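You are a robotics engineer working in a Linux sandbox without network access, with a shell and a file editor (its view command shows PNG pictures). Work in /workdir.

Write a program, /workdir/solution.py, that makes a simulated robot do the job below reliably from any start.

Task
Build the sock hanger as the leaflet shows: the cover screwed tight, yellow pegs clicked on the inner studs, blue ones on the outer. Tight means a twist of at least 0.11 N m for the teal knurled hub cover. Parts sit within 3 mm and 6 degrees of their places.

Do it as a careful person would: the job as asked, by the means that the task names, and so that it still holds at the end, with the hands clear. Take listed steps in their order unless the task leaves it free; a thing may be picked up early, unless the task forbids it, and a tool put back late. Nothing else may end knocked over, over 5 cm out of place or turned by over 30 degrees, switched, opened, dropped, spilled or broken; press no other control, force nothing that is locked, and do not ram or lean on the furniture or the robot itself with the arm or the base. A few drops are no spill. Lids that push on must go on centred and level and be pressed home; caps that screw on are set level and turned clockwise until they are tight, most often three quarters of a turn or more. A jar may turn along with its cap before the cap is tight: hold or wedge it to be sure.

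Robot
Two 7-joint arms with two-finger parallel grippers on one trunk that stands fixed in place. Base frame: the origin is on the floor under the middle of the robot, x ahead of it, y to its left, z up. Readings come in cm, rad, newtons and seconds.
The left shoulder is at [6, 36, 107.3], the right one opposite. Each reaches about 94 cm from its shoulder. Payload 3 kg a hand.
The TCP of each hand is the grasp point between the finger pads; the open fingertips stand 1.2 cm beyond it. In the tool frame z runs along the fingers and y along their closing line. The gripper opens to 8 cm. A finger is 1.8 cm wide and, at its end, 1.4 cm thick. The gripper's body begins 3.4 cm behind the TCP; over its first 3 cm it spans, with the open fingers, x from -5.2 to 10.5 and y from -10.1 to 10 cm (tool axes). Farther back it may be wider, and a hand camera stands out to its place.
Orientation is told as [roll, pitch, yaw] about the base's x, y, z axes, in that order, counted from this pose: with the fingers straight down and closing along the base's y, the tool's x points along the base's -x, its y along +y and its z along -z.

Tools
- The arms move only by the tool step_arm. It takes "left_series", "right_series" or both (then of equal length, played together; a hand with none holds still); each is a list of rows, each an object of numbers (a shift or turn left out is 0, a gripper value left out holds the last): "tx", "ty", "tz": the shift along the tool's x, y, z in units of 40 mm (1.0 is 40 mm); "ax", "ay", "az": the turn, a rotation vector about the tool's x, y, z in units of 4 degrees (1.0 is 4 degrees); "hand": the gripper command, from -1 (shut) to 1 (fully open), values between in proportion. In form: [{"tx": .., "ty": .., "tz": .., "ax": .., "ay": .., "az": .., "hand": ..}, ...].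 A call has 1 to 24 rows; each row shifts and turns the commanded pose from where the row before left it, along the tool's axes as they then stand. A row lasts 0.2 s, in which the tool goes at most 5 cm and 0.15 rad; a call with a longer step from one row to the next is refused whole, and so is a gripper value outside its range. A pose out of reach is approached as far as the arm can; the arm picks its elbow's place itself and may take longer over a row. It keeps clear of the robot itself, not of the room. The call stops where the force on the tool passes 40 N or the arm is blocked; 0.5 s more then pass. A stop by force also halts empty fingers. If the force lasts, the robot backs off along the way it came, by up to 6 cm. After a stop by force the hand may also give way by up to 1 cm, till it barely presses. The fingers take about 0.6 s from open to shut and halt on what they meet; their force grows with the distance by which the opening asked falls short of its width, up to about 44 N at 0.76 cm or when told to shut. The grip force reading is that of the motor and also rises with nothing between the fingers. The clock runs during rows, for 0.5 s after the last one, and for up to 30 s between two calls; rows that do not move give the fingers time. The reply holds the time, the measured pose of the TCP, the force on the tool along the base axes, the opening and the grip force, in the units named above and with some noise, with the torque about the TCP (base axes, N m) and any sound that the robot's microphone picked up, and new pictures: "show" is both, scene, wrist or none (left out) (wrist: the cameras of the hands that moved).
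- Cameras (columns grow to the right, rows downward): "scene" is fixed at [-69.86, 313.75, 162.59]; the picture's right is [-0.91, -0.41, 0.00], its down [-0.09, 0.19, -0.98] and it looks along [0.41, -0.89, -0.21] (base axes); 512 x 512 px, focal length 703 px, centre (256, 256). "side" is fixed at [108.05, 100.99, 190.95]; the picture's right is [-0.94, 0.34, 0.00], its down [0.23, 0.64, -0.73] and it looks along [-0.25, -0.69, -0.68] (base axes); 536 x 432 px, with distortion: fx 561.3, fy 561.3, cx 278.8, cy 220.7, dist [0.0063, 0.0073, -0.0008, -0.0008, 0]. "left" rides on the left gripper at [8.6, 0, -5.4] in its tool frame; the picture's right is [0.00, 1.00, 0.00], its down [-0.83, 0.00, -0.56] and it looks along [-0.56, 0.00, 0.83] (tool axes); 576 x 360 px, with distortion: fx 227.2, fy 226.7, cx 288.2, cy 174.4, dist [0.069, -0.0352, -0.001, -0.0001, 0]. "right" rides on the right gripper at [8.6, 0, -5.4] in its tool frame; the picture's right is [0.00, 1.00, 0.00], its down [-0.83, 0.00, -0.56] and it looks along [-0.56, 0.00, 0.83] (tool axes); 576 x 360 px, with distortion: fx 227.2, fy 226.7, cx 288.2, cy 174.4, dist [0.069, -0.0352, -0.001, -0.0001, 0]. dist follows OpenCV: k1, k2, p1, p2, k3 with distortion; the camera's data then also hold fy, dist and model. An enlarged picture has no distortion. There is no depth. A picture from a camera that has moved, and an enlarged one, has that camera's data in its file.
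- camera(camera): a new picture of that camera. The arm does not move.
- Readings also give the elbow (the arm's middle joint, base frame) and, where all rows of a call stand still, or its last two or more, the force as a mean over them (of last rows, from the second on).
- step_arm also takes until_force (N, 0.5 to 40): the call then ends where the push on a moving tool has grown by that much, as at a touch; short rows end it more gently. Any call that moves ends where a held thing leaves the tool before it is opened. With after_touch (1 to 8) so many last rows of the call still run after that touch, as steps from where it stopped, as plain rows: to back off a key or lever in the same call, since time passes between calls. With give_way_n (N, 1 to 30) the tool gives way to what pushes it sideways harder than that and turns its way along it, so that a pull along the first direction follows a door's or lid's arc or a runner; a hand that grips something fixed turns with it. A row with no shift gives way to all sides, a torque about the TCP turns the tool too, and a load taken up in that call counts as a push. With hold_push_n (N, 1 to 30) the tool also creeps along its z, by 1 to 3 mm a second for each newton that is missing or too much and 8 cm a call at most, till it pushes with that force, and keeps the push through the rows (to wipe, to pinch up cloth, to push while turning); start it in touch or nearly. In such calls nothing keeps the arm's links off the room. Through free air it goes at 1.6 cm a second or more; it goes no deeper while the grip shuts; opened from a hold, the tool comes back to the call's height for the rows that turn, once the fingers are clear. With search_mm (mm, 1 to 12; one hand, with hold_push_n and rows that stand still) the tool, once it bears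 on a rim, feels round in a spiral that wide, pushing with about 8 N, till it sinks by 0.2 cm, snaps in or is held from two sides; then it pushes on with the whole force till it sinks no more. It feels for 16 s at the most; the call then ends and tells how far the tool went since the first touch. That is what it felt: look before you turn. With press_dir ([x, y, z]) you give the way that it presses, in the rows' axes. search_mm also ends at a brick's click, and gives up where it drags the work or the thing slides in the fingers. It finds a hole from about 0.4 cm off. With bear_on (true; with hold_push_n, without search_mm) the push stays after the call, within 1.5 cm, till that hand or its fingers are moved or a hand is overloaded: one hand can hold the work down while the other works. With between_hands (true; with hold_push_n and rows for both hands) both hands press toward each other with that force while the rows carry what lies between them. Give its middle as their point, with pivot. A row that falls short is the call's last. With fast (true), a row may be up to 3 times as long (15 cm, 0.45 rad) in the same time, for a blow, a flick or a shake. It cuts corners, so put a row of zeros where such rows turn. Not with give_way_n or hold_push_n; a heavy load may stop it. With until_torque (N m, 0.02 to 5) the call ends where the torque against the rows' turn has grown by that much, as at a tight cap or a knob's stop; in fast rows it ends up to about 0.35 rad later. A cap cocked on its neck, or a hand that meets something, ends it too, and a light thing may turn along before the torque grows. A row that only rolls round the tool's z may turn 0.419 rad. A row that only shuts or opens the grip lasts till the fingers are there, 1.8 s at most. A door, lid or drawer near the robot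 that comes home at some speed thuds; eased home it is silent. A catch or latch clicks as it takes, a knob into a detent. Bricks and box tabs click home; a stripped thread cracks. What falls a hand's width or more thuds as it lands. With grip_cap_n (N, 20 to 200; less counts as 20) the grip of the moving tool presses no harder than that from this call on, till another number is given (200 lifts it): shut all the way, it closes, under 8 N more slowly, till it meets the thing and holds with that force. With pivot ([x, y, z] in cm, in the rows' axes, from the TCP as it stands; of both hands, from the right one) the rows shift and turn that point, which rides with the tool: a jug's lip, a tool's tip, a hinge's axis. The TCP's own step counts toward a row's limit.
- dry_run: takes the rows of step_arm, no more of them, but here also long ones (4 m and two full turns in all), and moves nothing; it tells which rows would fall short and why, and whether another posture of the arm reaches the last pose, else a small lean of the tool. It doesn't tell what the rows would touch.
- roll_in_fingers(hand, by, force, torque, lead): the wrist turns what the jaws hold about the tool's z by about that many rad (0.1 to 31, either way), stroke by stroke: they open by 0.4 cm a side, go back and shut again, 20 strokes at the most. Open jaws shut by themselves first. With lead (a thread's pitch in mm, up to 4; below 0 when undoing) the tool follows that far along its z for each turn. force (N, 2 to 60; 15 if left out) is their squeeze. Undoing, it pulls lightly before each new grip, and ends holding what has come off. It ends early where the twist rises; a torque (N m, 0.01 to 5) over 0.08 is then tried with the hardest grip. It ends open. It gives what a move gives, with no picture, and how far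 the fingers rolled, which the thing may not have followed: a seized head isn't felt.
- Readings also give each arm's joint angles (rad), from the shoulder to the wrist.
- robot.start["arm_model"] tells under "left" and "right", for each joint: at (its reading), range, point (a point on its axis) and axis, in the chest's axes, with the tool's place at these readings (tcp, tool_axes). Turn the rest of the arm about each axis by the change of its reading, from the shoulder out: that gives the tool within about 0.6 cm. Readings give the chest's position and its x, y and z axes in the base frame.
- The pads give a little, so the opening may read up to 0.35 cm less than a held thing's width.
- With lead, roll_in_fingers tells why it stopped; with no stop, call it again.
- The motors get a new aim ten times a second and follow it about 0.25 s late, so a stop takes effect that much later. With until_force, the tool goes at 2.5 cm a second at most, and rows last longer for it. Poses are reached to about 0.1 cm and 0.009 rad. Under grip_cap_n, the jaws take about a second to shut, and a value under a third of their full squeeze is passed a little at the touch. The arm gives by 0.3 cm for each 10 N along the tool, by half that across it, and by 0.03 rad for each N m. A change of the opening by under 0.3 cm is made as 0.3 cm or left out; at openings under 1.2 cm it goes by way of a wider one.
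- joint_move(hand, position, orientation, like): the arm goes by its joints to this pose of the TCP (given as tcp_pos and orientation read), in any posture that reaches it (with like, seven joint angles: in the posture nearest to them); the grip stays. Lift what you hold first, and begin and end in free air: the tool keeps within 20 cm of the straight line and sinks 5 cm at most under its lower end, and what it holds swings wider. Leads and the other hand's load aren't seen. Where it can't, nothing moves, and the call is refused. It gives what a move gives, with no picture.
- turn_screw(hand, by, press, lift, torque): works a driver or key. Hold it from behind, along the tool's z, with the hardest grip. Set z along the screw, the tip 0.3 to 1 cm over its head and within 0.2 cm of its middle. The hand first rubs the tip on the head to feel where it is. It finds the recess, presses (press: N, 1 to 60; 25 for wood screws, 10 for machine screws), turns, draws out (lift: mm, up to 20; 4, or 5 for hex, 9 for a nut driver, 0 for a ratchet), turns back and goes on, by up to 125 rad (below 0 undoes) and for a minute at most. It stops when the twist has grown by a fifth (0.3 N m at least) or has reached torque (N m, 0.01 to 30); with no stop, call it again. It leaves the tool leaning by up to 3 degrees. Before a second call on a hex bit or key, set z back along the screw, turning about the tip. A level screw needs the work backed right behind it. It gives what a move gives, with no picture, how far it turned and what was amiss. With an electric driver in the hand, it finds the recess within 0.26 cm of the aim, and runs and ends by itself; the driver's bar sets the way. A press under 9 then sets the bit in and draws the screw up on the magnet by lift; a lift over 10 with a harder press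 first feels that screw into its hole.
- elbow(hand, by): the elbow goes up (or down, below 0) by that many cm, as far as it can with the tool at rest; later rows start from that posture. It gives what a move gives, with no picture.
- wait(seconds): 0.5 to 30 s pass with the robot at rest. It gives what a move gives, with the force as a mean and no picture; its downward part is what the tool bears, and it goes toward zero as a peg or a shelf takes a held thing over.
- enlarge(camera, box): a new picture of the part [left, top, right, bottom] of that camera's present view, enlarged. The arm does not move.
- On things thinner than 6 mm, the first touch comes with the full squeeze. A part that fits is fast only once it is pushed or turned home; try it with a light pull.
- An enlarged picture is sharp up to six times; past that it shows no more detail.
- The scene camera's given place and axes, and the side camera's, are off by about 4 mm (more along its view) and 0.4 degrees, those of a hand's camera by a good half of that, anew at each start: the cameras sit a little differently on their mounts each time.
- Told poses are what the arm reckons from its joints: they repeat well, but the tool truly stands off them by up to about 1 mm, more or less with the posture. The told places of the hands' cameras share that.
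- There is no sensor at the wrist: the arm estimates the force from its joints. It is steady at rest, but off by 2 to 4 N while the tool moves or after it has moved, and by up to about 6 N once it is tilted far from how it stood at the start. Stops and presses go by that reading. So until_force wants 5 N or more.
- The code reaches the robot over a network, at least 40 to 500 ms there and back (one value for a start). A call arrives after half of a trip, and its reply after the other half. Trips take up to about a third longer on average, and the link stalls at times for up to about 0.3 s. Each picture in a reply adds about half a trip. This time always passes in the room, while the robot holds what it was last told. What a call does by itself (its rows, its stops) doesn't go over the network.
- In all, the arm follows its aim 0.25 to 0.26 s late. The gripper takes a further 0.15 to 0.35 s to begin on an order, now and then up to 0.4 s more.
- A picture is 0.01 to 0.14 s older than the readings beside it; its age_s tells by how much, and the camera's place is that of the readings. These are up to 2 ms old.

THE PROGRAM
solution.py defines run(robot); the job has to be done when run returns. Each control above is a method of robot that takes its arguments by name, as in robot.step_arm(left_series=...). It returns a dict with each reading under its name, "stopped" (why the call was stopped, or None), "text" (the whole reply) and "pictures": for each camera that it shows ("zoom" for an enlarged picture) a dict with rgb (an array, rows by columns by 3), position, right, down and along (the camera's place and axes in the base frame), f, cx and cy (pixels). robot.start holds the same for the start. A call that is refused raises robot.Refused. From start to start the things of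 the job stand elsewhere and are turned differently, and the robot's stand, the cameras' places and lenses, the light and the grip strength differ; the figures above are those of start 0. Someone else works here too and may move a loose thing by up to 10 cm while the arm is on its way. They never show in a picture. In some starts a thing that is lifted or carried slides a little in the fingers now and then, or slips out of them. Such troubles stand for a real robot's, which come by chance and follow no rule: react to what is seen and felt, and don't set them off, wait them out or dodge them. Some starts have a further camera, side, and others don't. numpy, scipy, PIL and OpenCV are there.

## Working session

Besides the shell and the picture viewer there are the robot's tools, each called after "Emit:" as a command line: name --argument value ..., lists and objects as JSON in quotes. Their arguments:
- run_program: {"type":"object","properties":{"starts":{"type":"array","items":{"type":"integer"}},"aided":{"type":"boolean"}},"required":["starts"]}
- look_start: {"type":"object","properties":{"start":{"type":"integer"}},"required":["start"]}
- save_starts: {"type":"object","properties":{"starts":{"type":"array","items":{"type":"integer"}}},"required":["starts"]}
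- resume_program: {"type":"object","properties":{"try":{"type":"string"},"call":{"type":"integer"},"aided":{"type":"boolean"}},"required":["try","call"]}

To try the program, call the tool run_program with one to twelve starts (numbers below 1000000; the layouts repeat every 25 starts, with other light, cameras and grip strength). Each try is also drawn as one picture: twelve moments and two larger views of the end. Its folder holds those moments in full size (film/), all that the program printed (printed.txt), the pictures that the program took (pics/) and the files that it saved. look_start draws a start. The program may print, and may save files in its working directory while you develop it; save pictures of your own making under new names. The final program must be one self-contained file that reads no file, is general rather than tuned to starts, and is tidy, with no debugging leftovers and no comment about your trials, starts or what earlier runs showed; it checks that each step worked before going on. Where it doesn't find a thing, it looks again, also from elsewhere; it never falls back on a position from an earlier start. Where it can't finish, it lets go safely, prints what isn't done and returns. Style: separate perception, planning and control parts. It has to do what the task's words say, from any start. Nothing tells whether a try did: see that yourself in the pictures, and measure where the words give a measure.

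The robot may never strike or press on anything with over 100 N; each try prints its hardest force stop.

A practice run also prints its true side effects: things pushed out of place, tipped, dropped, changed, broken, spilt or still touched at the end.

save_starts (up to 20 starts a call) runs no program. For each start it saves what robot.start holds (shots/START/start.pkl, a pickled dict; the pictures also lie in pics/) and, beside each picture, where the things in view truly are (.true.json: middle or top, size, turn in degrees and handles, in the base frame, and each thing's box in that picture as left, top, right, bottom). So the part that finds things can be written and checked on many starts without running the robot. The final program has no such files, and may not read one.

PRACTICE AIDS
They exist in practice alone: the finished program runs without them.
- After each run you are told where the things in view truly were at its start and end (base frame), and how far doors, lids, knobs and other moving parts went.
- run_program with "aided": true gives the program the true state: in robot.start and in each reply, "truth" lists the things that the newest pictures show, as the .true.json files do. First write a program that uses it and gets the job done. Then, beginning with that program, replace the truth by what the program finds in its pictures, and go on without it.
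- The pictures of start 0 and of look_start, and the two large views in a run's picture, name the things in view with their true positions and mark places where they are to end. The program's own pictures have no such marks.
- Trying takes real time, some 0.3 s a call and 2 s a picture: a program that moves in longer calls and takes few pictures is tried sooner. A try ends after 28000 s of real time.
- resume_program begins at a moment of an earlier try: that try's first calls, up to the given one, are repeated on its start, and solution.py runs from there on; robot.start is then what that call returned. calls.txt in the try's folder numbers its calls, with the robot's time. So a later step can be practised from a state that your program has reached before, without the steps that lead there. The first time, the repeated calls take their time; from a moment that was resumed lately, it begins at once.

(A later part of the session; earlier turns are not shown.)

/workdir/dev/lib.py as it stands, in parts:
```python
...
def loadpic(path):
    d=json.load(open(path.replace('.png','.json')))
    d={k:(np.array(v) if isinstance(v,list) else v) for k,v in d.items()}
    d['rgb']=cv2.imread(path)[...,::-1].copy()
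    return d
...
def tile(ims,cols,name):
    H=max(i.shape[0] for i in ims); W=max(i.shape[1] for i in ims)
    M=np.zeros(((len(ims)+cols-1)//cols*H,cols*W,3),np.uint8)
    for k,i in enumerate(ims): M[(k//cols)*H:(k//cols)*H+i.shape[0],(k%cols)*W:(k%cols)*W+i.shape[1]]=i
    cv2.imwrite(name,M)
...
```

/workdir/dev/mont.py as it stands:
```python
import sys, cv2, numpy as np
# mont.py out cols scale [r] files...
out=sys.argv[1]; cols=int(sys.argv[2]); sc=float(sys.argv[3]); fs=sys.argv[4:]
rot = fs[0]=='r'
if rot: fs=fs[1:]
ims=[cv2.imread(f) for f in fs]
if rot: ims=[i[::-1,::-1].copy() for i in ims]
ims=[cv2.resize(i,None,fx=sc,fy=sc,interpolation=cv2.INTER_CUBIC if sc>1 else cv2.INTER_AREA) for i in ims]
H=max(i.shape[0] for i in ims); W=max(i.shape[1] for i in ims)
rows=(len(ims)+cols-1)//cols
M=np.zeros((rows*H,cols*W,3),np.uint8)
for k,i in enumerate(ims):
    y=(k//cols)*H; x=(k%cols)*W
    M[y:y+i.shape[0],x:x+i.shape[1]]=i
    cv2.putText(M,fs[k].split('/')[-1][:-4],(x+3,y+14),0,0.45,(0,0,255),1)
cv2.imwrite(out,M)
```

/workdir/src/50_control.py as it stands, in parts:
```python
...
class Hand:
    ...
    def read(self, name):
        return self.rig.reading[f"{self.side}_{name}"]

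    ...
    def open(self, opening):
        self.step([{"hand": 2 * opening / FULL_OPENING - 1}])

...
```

Emit:
run_program --starts '[101,103,104,105,108,111,115,121]'

```text
start 101: the program ran to its end; ended at 12 s after 6 calls; force stops 0; side effects: none; picture: runs/012_start101/film.png
truly, at the start (base frame, cm): teal hanger hub middle [73.0, 1.2, 75.3], turned -71.0 degrees; white hanger arm middle [58.4, 32.1, 75.1], turned -90.0 degrees; white hanger arm middle [66.9, 30.6, 75.1], turned -86.0 degrees; white hanger arm middle [70.9, 32.2, 75.1], turned -89.0 degrees; white hanger arm middle [74.7, 26.9, 75.1], turned -92.0 degrees; white hanger arm middle [79.7, 31.7, 75.1], turned -97.0 degrees; white hanger arm middle [88.4, 17.4, 75.1], turned -76.0 degrees; teal knurled hub cover middle [60.8, -23.4, 75.0], turned -73.0 degrees; yellow hanger peg middle [74.5, -11.9, 78.0], turned -90.0 degrees; yellow hanger peg middle [79.9, -27.0, 78.0], turned -90.0 degrees; yellow hanger peg middle [74.4, -21.9, 78.0], turned -90.0 degrees; yellow hanger peg middle [79.9, -17.0, 78.0], turned -90.0 degrees; yellow hanger peg middle [85.4, -17.0, 78.0], turned -90.0 degrees; yellow hanger peg middle [85.4, -22.0, 78.0], turned -90.0 degrees; blue hanger peg middle [74.4, -16.9, 78.0], turned -90.0 degrees; blue hanger peg middle [74.4, -26.9, 78.0], turned -90.0 degrees
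truly, at the end (base frame, cm): teal hanger hub middle [73.0, 1.2, 75.3], turned -71.0 degrees; white hanger arm middle [58.4, 32.1, 75.1], turned -90.0 degrees; white hanger arm middle [66.9, 30.6, 75.1], turned -86.0 degrees; white hanger arm middle [70.9, 32.2, 75.1], turned -89.0 degrees; white hanger arm middle [74.7, 26.9, 75.1], turned -92.0 degrees; white hanger arm middle [79.7, 31.7, 75.1], turned -97.0 degrees; white hanger arm middle [88.4, 17.4, 75.1], turned -76.0 degrees; teal knurled hub cover middle [60.8, -23.4, 75.0], turned -73.0 degrees; yellow hanger peg middle [74.5, -11.9, 78.0], turned -90.0 degrees; yellow hanger peg middle [79.9, -27.0, 78.0], turned -90.0 degrees; yellow hanger peg middle [74.4, -21.9, 78.0], turned -90.0 degrees; yellow hanger peg middle [79.9, -17.0, 78.0], turned -90.0 degrees; yellow hanger peg middle [85.4, -17.0, 78.0], turned -90.0 degrees; yellow hanger peg middle [85.4, -22.0, 78.0], turned -90.0 degrees; blue hanger peg middle [74.4, -16.9, 78.0], turned -90.0 degrees; blue hanger peg middle [74.4, -26.9, 78.0], turned -90.0 degrees

start 103: the program ran to its end; ended at 11 s after 6 calls; force stops 0; side effects: none; picture: runs/012_start103/film.png
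truly, at the start (base frame, cm): teal hanger hub middle [68.4, -0.1, 75.3], turned -88.0 degrees; white hanger arm middle [59.3, 22.8, 75.1], turned -68.0 degrees; white hanger arm middle [66.8, 26.3, 75.1], turned -95.0 degrees; white hanger arm middle [71.6, 29.3, 75.1], turned -93.0 degrees; white hanger arm middle [75.0, 31.0, 75.1], turned -90.0 degrees; white hanger arm middle [93.0, 25.2, 75.1], turned -68.0 degrees; white hanger arm middle [85.6, 26.6, 75.1], turned -75.0 degrees; teal knurled hub cover middle [59.8, -22.3, 75.0], turned -105.0 degrees; yellow hanger peg middle [77.0, -13.4, 78.0], turned -110.0 degrees; yellow hanger peg middle [76.9, -29.3, 78.0], turned -110.0 degrees; yellow hanger peg middle [73.5, -22.7, 78.0], turned -110.0 degrees; yellow hanger peg middle [80.4, -20.0, 78.0], turned -110.0 degrees; yellow hanger peg middle [85.6, -21.9, 78.0], turned -110.0 degrees; yellow hanger peg middle [83.8, -26.6, 78.0], turned -110.0 degrees; blue hanger peg middle [75.2, -18.1, 78.0], turned -110.0 degrees; blue hanger peg middle [71.8, -27.4, 78.0], turned -110.0 degrees
truly, at the end (base frame, cm): teal hanger hub middle [68.4, -0.1, 75.3], turned -88.0 degrees; white hanger arm middle [59.3, 22.8, 75.1], turned -68.0 degrees; white hanger arm middle [66.8, 26.3, 75.1], turned -95.0 degrees; white hanger arm middle [71.6, 29.3, 75.1], turned -93.0 degrees; white hanger arm middle [75.0, 31.0, 75.1], turned -90.0 degrees; white hanger arm middle [93.0, 25.2, 75.1], turned -68.0 degrees; white hanger arm middle [85.6, 26.6, 75.1], turned -75.0 degrees; teal knurled hub cover middle [59.8, -22.3, 75.0], turned -105.0 degrees; yellow hanger peg middle [77.0, -13.4, 78.0], turned -110.0 degrees; yellow hanger peg middle [76.9, -29.3, 78.0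], turned -110.0 degrees; yellow hanger peg middle [73.5, -22.7, 78.0], turned -110.0 degrees; yellow hanger peg middle [80.4, -20.0, 78.0], turned -110.0 degrees; yellow hanger peg middle [85.6, -21.9, 78.0], turned -110.0 degrees; yellow hanger peg middle [83.8, -26.6, 78.0], turned -110.0 degrees; blue hanger peg middle [75.2, -18.1, 78.0], turned -110.0 degrees; blue hanger peg middle [71.8, -27.4, 78.0], turned -110.0 degrees

start 104: the program ran to its end; ended at 12 s after 6 calls; force stops 0; side effects: none; picture: runs/012_start104/film.png
truly, at the start (base frame, cm): teal hanger hub middle [75.3, -6.0, 75.3], turned -80.0 degrees; white hanger arm middle [55.3, 26.0, 75.1], turned -84.0 degrees; white hanger arm middle [64.9, 29.7, 75.1], turned -94.0 degrees; white hanger arm middle [70.8, 21.5, 75.1], turned -88.0 degrees; white hanger arm middle [76.3, 25.6, 75.1], turned -95.0 degrees; white hanger arm middle [81.3, 32.0, 75.1], turned -87.0 degrees; white hanger arm middle [87.2, 21.2, 75.1], turned -98.0 degrees; teal knurled hub cover middle [63.2, -21.0, 75.0], turned -80.0 degrees; yellow hanger peg middle [77.8, -19.7, 78.0], turned -99.0 degrees; yellow hanger peg middle [80.9, -35.4, 78.0], turned -99.0 degrees; yellow hanger peg middle [76.3, -29.6, 78.0], turned -99.0 degrees; yellow hanger peg middle [82.5, -25.5, 78.0], turned -99.0 degrees; yellow hanger peg middle [87.9, -26.4, 78.0], turned -99.0 degrees; yellow hanger peg middle [87.1, -31.3, 78.0], turned -99.0 degrees; blue hanger peg middle [77.0, -24.7, 78.0], turned -99.0 degrees; blue hanger peg middle [75.5, -34.6, 78.0], turned -99.0 degrees
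truly, at the end (base frame, cm): teal hanger hub middle [75.3, -6.0, 75.3], turned -80.0 degrees; white hanger arm middle [55.3, 26.0, 75.1], turned -84.0 degrees; white hanger arm middle [64.9, 29.7, 75.1], turned -94.0 degrees; white hanger arm middle [70.8, 21.5, 75.1], turned -88.0 degrees; white hanger arm middle [76.3, 25.6, 75.1], turned -95.0 degrees; white hanger arm middle [81.3, 32.0, 75.1], turned -87.0 degrees; white hanger arm middle [87.2, 21.2, 75.1], turned -98.0 degrees; teal knurled hub cover middle [63.2, -21.0, 75.0], turned -80.0 degrees; yellow hanger peg middle [77.8, -19.7, 78.0], turned -99.0 degrees; yellow hanger peg middle [80.9, -35.4, 78.0], turned -99.0 degrees; yellow hanger peg middle [76.3, -29.6, 78.0], turned -99.0 degrees; yellow hanger peg middle [82.5, -25.5, 78.0], turned -99.0 degrees; yellow hanger peg middle [87.9, -26.4, 78.0], turned -99.0 degrees; yellow hanger peg middle [87.1, -31.3, 78.0], turned -99.0 degrees; blue hanger peg middle [77.0, -24.7, 78.0], turned -99.0 degrees; blue hanger peg middle [75.5, -34.6, 78.0], turned -99.0 degrees

start 105: the program ran to its end; ended at 11 s after 6 calls; force stops 0; side effects: none; picture: runs/012_start105/film.png
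truly, at the start (base frame, cm): teal hanger hub middle [79.1, -0.5, 75.3], turned -82.0 degrees; white hanger arm middle [57.6, 32.6, 75.1], turned -86.0 degrees; white hanger arm middle [64.0, 24.4, 75.1], turned -83.0 degrees; white hanger arm middle [71.6, 22.8, 75.1], turned -94.0 degrees; white hanger arm middle [76.5, 29.7, 75.1], turned -93.0 degrees; white hanger arm middle [90.4, 23.6, 75.1], turned -92.0 degrees; white hanger arm middle [83.0, 30.3, 75.1], turned -89.0 degrees; teal knurled hub cover middle [60.5, -30.1, 75.0], turned -82.0 degrees; yellow hanger peg middle [70.7, -19.7, 78.0], turned -51.0 degrees; yellow hanger peg middle [84.4, -27.9, 78.0], turned -51.0 degrees; yellow hanger peg middle [77.0, -27.5, 78.0], turned -51.0 degrees; yellow hanger peg middle [78.2, -20.1, 78.0], turned -51.0 degrees; yellow hanger peg middle [82.4, -16.7, 78.0], turned -51.0 degrees; yellow hanger peg middle [85.6, -20.6, 78.0], turned -51.0 degrees; blue hanger peg middle [73.9, -23.6, 78.0], turned -51.0 degrees; blue hanger peg middle [80.1, -31.4, 78.0], turned -51.0 degrees
truly, at the end (base frame, cm): teal hanger hub middle [79.1, -0.5, 75.3], turned -82.0 degrees; white hanger arm middle [57.6, 32.6, 75.1], turned -86.0 degrees; white hanger arm middle [64.0, 24.4, 75.1], turned -83.0 degrees; white hanger arm middle [71.6, 22.8, 75.1], turned -94.0 degrees; white hanger arm middle [76.5, 29.7, 75.1], turned -93.0 degrees; white hanger arm middle [90.4, 23.6, 75.1], turned -92.0 degrees; white hanger arm middle [83.0, 30.3, 75.1], turned -89.0 degrees; teal knurled hub cover middle [60.5, -30.1, 75.0], turned -82.0 degrees; yellow hanger peg middle [70.7, -19.7, 78.0], turned -51.0 degrees; yellow hanger peg middle [84.4, -27.9, 78.0], turned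 -51.0 degrees; yellow hanger peg middle [77.0, -27.5, 78.0], turned -51.0 degrees; yellow hanger peg middle [78.2, -20.1, 78.0], turned -51.0 degrees; yellow hanger peg middle [82.4, -16.7, 78.0], turned -51.0 degrees; yellow hanger peg middle [85.6, -20.6, 78.0], turned -51.0 degrees; blue hanger peg middle [73.9, -23.6, 78.0], turned -51.0 degrees; blue hanger peg middle [80.1, -31.4, 78.0], turned -51.0 degrees

start 108: the program ran to its end; ended at 11 s after 6 calls; force stops 0; side effects: none; picture: runs/012_start108/film.png
truly, at the start (base frame, cm): teal hanger hub middle [72.7, 5.7, 75.3], turned -113.0 degrees; white hanger arm middle [57.2, 22.8, 75.1], turned -104.0 degrees; white hanger arm middle [63.0, 29.8, 75.1], turned -81.0 degrees; white hanger arm middle [69.8, 26.1, 75.1], turned -90.0 degrees; white hanger arm middle [74.4, 23.8, 75.1], turned -87.0 degrees; white hanger arm middle [79.5, 32.7, 75.1], turned -91.0 degrees; white hanger arm middle [84.7, 32.4, 75.1], turned -110.0 degrees; teal knurled hub cover middle [65.0, -14.9, 75.0], turned -70.0 degrees; yellow hanger peg middle [76.3, -23.7, 78.0], turned -90.0 degrees; yellow hanger peg middle [81.8, -38.7, 78.0], turned -90.0 degrees; yellow hanger peg middle [76.3, -33.7, 78.0], turned -90.0 degrees; yellow hanger peg middle [81.8, -28.7, 78.0], turned -90.0 degrees; yellow hanger peg middle [87.3, -28.6, 78.0], turned -90.0 degrees; yellow hanger peg middle [87.3, -33.6, 78.0], turned -90.0 degrees; blue hanger peg middle [76.3, -28.7, 78.0], turned -90.0 degrees; blue hanger peg middle [76.3, -38.7, 78.0], turned -90.0 degrees
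truly, at the end (base frame, cm): teal hanger hub middle [72.7, 5.7, 75.3], turned -113.0 degrees; white hanger arm middle [57.2, 22.8, 75.1], turned -104.0 degrees; white hanger arm middle [63.0, 29.8, 75.1], turned -81.0 degrees; white hanger arm middle [69.8, 26.1, 75.1], turned -90.0 degrees; white hanger arm middle [74.4, 23.8, 75.1], turned -87.0 degrees; white hanger arm middle [79.5, 32.7, 75.1], turned -91.0 degrees; white hanger arm middle [84.7, 32.4, 75.1], turned -110.0 degrees; teal knurled hub cover middle [65.0, -14.9, 75.0], turned -70.0 degrees; yellow hanger peg middle [76.3, -23.7, 78.0], turned -90.0 degrees; yellow hanger peg middle [81.8, -38.7, 78.0], turned -90.0 degrees; yellow hanger peg middle [76.3, -33.7, 78.0], turned -90.0 degrees; yellow hanger peg middle [81.8, -28.7, 78.0], turned -90.0 degrees; yellow hanger peg middle [87.3, -28.6, 78.0], turned -90.0 degrees; yellow hanger peg middle [87.3, -33.6, 78.0], turned -90.0 degrees; blue hanger peg middle [76.3, -28.7, 78.0], turned -90.0 degrees; blue hanger peg middle [76.3, -38.7, 78.0], turned -90.0 degrees

start 111: the program ran to its end; ended at 12 s after 6 calls; force stops 0; side effects: none; picture: runs/012_start111/film.png
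truly, at the start (base frame, cm): teal hanger hub middle [76.7, 3.3, 75.3], turned -98.0 degrees; white hanger arm middle [58.0, 27.3, 75.1], turned -83.0 degrees; white hanger arm middle [62.0, 20.0, 75.1], turned -92.0 degrees; white hanger arm middle [68.7, 23.4, 75.1], turned -116.0 degrees; white hanger arm middle [75.2, 29.2, 75.1], turned -85.0 degrees; white hanger arm middle [90.0, 30.1, 75.1], turned -98.0 degrees; white hanger arm middle [82.4, 26.5, 75.1], turned -71.0 degrees; teal knurled hub cover middle [62.1, -30.6, 75.0], turned -95.0 degrees; yellow hanger peg middle [72.2, -22.4, 78.0], turned -59.0 degrees; yellow hanger peg middle [84.7, -32.4, 78.0], turned -59.0 degrees; yellow hanger peg middle [77.4, -31.0, 78.0], turned -59.0 degrees; yellow hanger peg middle [79.5, -23.9, 78.0], turned -59.0 degrees; yellow hanger peg middle [84.2, -21.0, 78.0], turned -59.0 degrees; yellow hanger peg middle [86.8, -25.3, 78.0], turned -59.0 degrees; blue hanger peg middle [74.8, -26.7, 78.0], turned -59.0 degrees; blue hanger peg middle [80.0, -35.3, 78.0], turned -59.0 degrees
truly, at the end (base frame, cm): teal hanger hub middle [76.7, 3.3, 75.3], turned -98.0 degrees; white hanger arm middle [58.0, 27.3, 75.1], turned -83.0 degrees; white hanger arm middle [62.0, 20.0, 75.1], turned -92.0 degrees; white hanger arm middle [68.7, 23.4, 75.1], turned -116.0 degrees; white hanger arm middle [75.2, 29.2, 75.1], turned -85.0 degrees; white hanger arm middle [90.0, 30.1, 75.1], turned -98.0 degrees; white hanger arm middle [82.4, 26.5, 75.1], turned -71.0 degrees; teal knurled hub cover middle [62.1, -30.6, 75.0], turned -95.0 degrees; yellow hanger peg middle [72.2, -22.4, 78.0], turned -59.0 degrees; yellow hanger peg middle [84.7, -32.4, 78.0], turned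 -59.0 degrees; yellow hanger peg middle [77.4, -31.0, 78.0], turned -59.0 degrees; yellow hanger peg middle [79.5, -23.9, 78.0], turned -59.0 degrees; yellow hanger peg middle [84.2, -21.0, 78.0], turned -59.0 degrees; yellow hanger peg middle [86.8, -25.3, 78.0], turned -59.0 degrees; blue hanger peg middle [74.8, -26.7, 78.0], turned -59.0 degrees; blue hanger peg middle [80.0, -35.3, 78.0], turned -59.0 degrees

start 115: the program ran to its end; ended at 12 s after 6 calls; force stops 0; side effects: none; picture: runs/012_start115/film.png
truly, at the start (base frame, cm): teal hanger hub middle [77.3, 4.7, 75.3], turned -125.0 degrees; white hanger arm middle [56.1, 26.3, 75.1], turned -79.0 degrees; white hanger arm middle [64.0, 22.6, 75.1], turned -92.0 degrees; white hanger arm middle [71.0, 32.4, 75.1], turned -99.0 degrees; white hanger arm middle [76.7, 30.6, 75.1], turned -87.0 degrees; white hanger arm middle [90.9, 19.5, 75.1], turned -89.0 degrees; white hanger arm middle [83.6, 27.5, 75.1], turned -115.0 degrees; teal knurled hub cover middle [65.5, -13.9, 75.0], turned -113.0 degrees; yellow hanger peg middle [74.1, -24.2, 78.0], turned -102.0 degrees; yellow hanger peg middle [76.2, -40.0, 78.0], turned -102.0 degrees; yellow hanger peg middle [71.9, -34.0, 78.0], turned -102.0 degrees; yellow hanger peg middle [78.4, -30.2, 78.0], turned -102.0 degrees; yellow hanger peg middle [83.7, -31.4, 78.0], turned -102.0 degrees; yellow hanger peg middle [82.7, -36.3, 78.0], turned -102.0 degrees; blue hanger peg middle [73.0, -29.1, 78.0], turned -102.0 degrees; blue hanger peg middle [70.9, -38.9, 78.0], turned -102.0 degrees
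truly, at the end (base frame, cm): teal hanger hub middle [77.3, 4.7, 75.3], turned -125.0 degrees; white hanger arm middle [56.1, 26.3, 75.1], turned -79.0 degrees; white hanger arm middle [64.0, 22.6, 75.1], turned -92.0 degrees; white hanger arm middle [71.0, 32.4, 75.1], turned -99.0 degrees; white hanger arm middle [76.7, 30.6, 75.1], turned -87.0 degrees; white hanger arm middle [90.9, 19.5, 75.1], turned -89.0 degrees; white hanger arm middle [83.6, 27.5, 75.1], turned -115.0 degrees; teal knurled hub cover middle [65.5, -13.9, 75.0], turned -113.0 degrees; yellow hanger peg middle [74.1, -24.2, 78.0], turned -102.0 degrees; yellow hanger peg middle [76.2, -40.0, 78.0], turned -102.0 degrees; yellow hanger peg middle [71.9, -34.0, 78.0], turned -102.0 degrees; yellow hanger peg middle [78.4, -30.2, 78.0], turned -102.0 degrees; yellow hanger peg middle [83.7, -31.4, 78.0], turned -102.0 degrees; yellow hanger peg middle [82.7, -36.3, 78.0], turned -102.0 degrees; blue hanger peg middle [73.0, -29.1, 78.0], turned -102.0 degrees; blue hanger peg middle [70.9, -38.9, 78.0], turned -102.0 degrees

start 121: the program ran to its end; ended at 15 s after 6 calls; force stops 0; side effects: none; picture: runs/012_start121/film.png
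truly, at the start (base frame, cm): teal hanger hub middle [69.7, 5.2, 75.3], turned -71.0 degrees; white hanger arm middle [60.8, 24.1, 75.1], turned -99.0 degrees; white hanger arm middle [65.6, 26.2, 75.1], turned -89.0 degrees; white hanger arm middle [69.1, 30.3, 75.1], turned -91.0 degrees; white hanger arm middle [75.3, 23.3, 75.1], turned -100.0 degrees; white hanger arm middle [82.3, 25.9, 75.1], turned -89.0 degrees; white hanger arm middle [87.3, 30.6, 75.1], turned -102.0 degrees; teal knurled hub cover middle [63.3, -19.6, 75.0], turned -104.0 degrees; yellow hanger peg middle [74.5, -12.5, 78.0], turned -89.0 degrees; yellow hanger peg middle [80.3, -27.4, 78.0], turned -89.0 degrees; yellow hanger peg middle [74.7, -22.5, 78.0], turned -89.0 degrees; yellow hanger peg middle [80.1, -17.4, 78.0], turned -89.0 degrees; yellow hanger peg middle [85.6, -17.3, 78.0], turned -89.0 degrees; yellow hanger peg middle [85.7, -22.3, 78.0], turned -89.0 degrees; blue hanger peg middle [74.6, -17.5, 78.0], turned -89.0 degrees; blue hanger peg middle [74.8, -27.5, 78.0], turned -89.0 degrees
truly, at the end (base frame, cm): teal hanger hub middle [69.7, 5.2, 75.3], turned -71.0 degrees; white hanger arm middle [60.8, 24.1, 75.1], turned -99.0 degrees; white hanger arm middle [65.6, 26.2, 75.1], turned -89.0 degrees; white hanger arm middle [69.1, 30.3, 75.1], turned -91.0 degrees; white hanger arm middle [75.3, 23.3, 75.1], turned -100.0 degrees; white hanger arm middle [82.3, 25.9, 75.1], turned -89.0 degrees; white hanger arm middle [87.3, 30.6, 75.1], turned -102.0 degrees; teal knurled hub cover middle [63.3, -19.6, 75.0], turned -104.0 degrees; yellow hanger peg middle [74.5, -12.5, 78.0], turned -89.0 degrees; yellow hanger peg middle [80.3, -27.4, 78.0], turned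 -89.0 degrees; yellow hanger peg middle [74.7, -22.5, 78.0], turned -89.0 degrees; yellow hanger peg middle [80.1, -17.4, 78.0], turned -89.0 degrees; yellow hanger peg middle [85.6, -17.3, 78.0], turned -89.0 degrees; yellow hanger peg middle [85.7, -22.3, 78.0], turned -89.0 degrees; blue hanger peg middle [74.6, -17.5, 78.0], turned -89.0 degrees; blue hanger peg middle [74.8, -27.5, 78.0], turned -89.0 degrees
```

```bash
cd /workdir; ls runs/012_start101/pics | grep png; cat runs/012_start121/log.txt; python3 dev/mont.py /tmp/m.png 4 0.75 $(for d in runs/012_*; do ls $d/pics/*.png | grep -v 000_ | grep -E 'left|right'; done)
```

```text
000_left.png
000_right.png
000_scene.png
000_side.png
005_left.png
006_zoom.png
007_right.png
008_zoom.png
26.40889749807929 -2.1041504031769787
survey     t=5.5 p=[68.   20.06 98.71] o=[0.0, 0.602, -3.14] F=[-0.3 -0.7  1.2] M=[0.33, 0.18, 0.11] w=8.0 gf=0.1 err=[ 0.053 -0.06   0.009  0.052  0.115 -0.075]  
26.941385589950052 2.1340343295393343
survey     t=11.2 p=[ 67.95 -22.07  98.73] o=[-0.001, 0.602, -3.142] F=[ 0.9 -1.   0.3] M=[-0.16, 0.34, 0.11] w=8.0 gf=0.1 err=[ 0.023  0.07  -0.036  0.044  0.115  0.019]  
```

View /tmp/m.png

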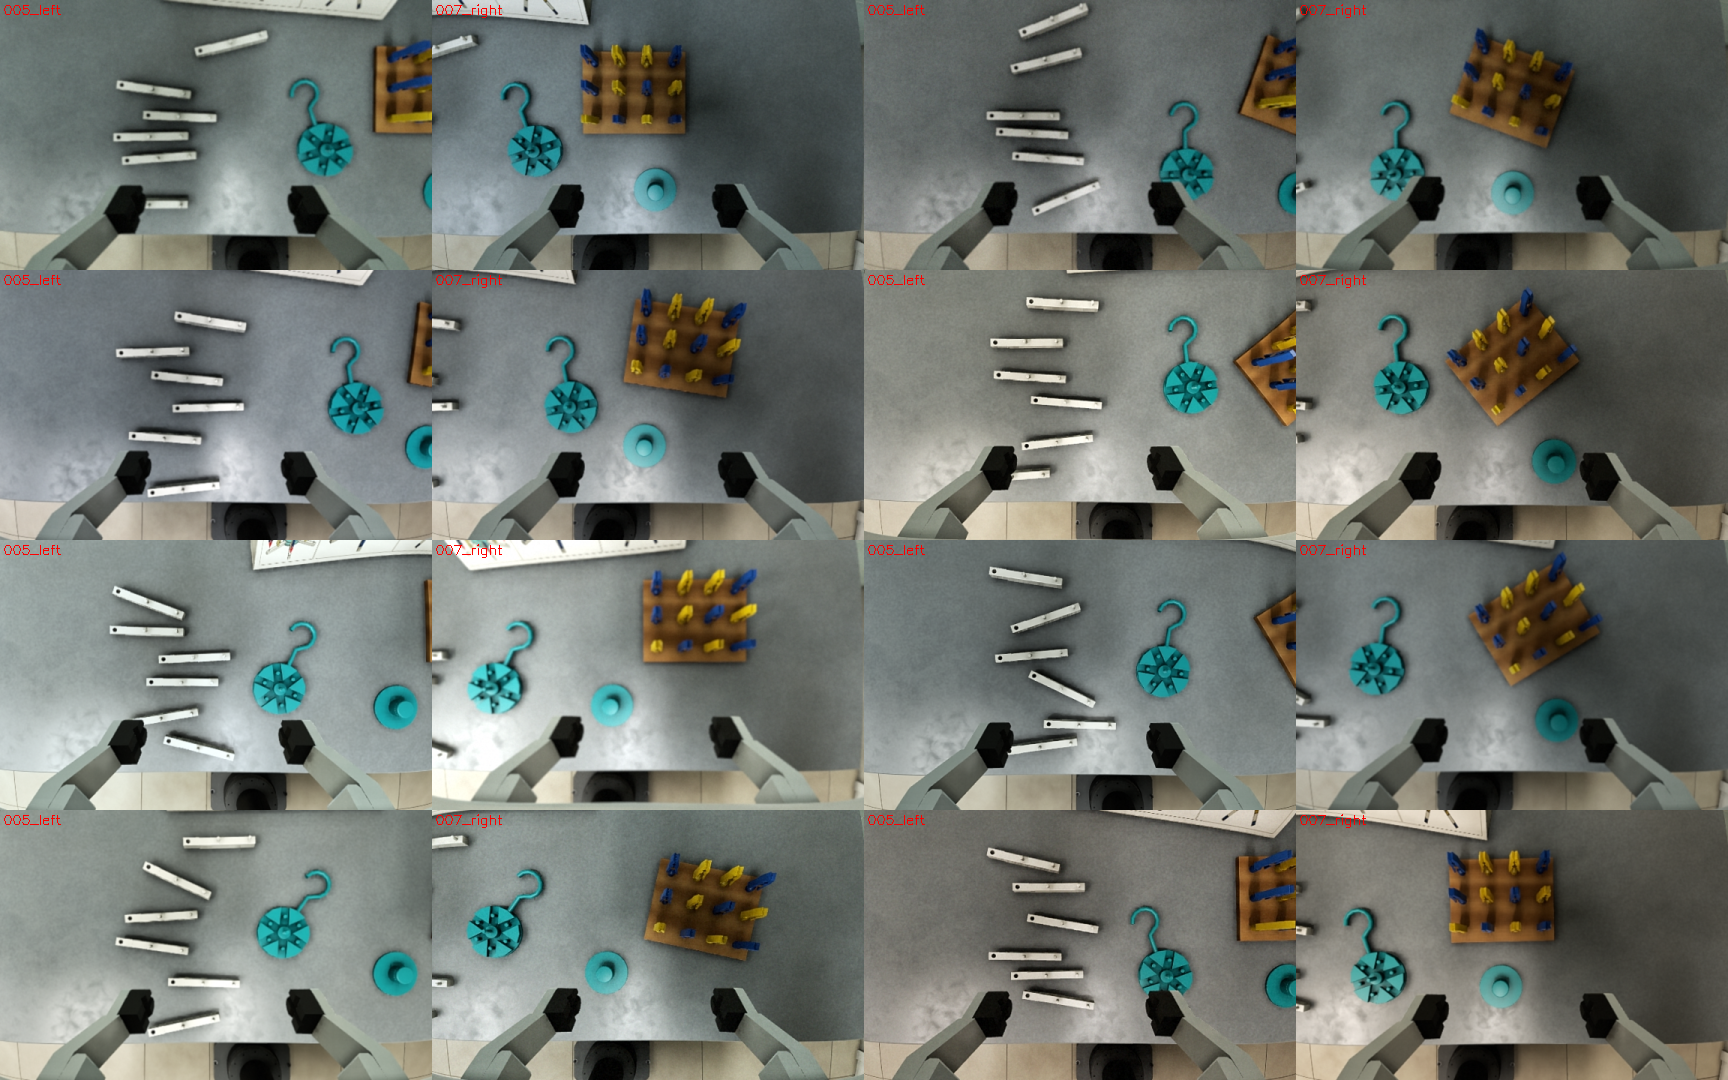

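```bash
cd /workdir && cat > /tmp/t4.py <<'E'
exec(open('dev/lib.py').read())
ims=[]
for d in sorted(glob.glob('runs/012_*')):
    for n in ('007_right',):
        p=loadpic(d+f'/pics/{n}.png'); rgb=cv2.GaussianBlur(p['rgb'].astype(np.float32),(0,0),0.8)
        g=np.median(rgb[20:250].reshape(-1,3),0); b=rgb/g*g.mean()
        hsv=cv2.cvtColor(b/255,cv2.COLOR_RGB2HSV); m=hsv[:300,:,1]>0.25
        im=np.zeros((200,720,3),np.uint8); h=hsv[:300][m]
        im[199-(np.clip(h[:,1],0,1)*199).astype(int),(h[:,0]*2).astype(int)%720]=p['rgb'][:300][m][:,::-1]
        for a in range(0,360,30): cv2.line(im,(2*a,190),(2*a,199),(255,255,255)); cv2.putText(im,str(a),(2*a,185),0,0.35,(255,255,255))
        cv2.putText(im,str(g),(400,170),0,0.4,(255,255,255)); ims.append(im)
tile(ims,2,'/tmp/m.png')
E
python3 /tmp/t4.py
```

```text
(no output)
```

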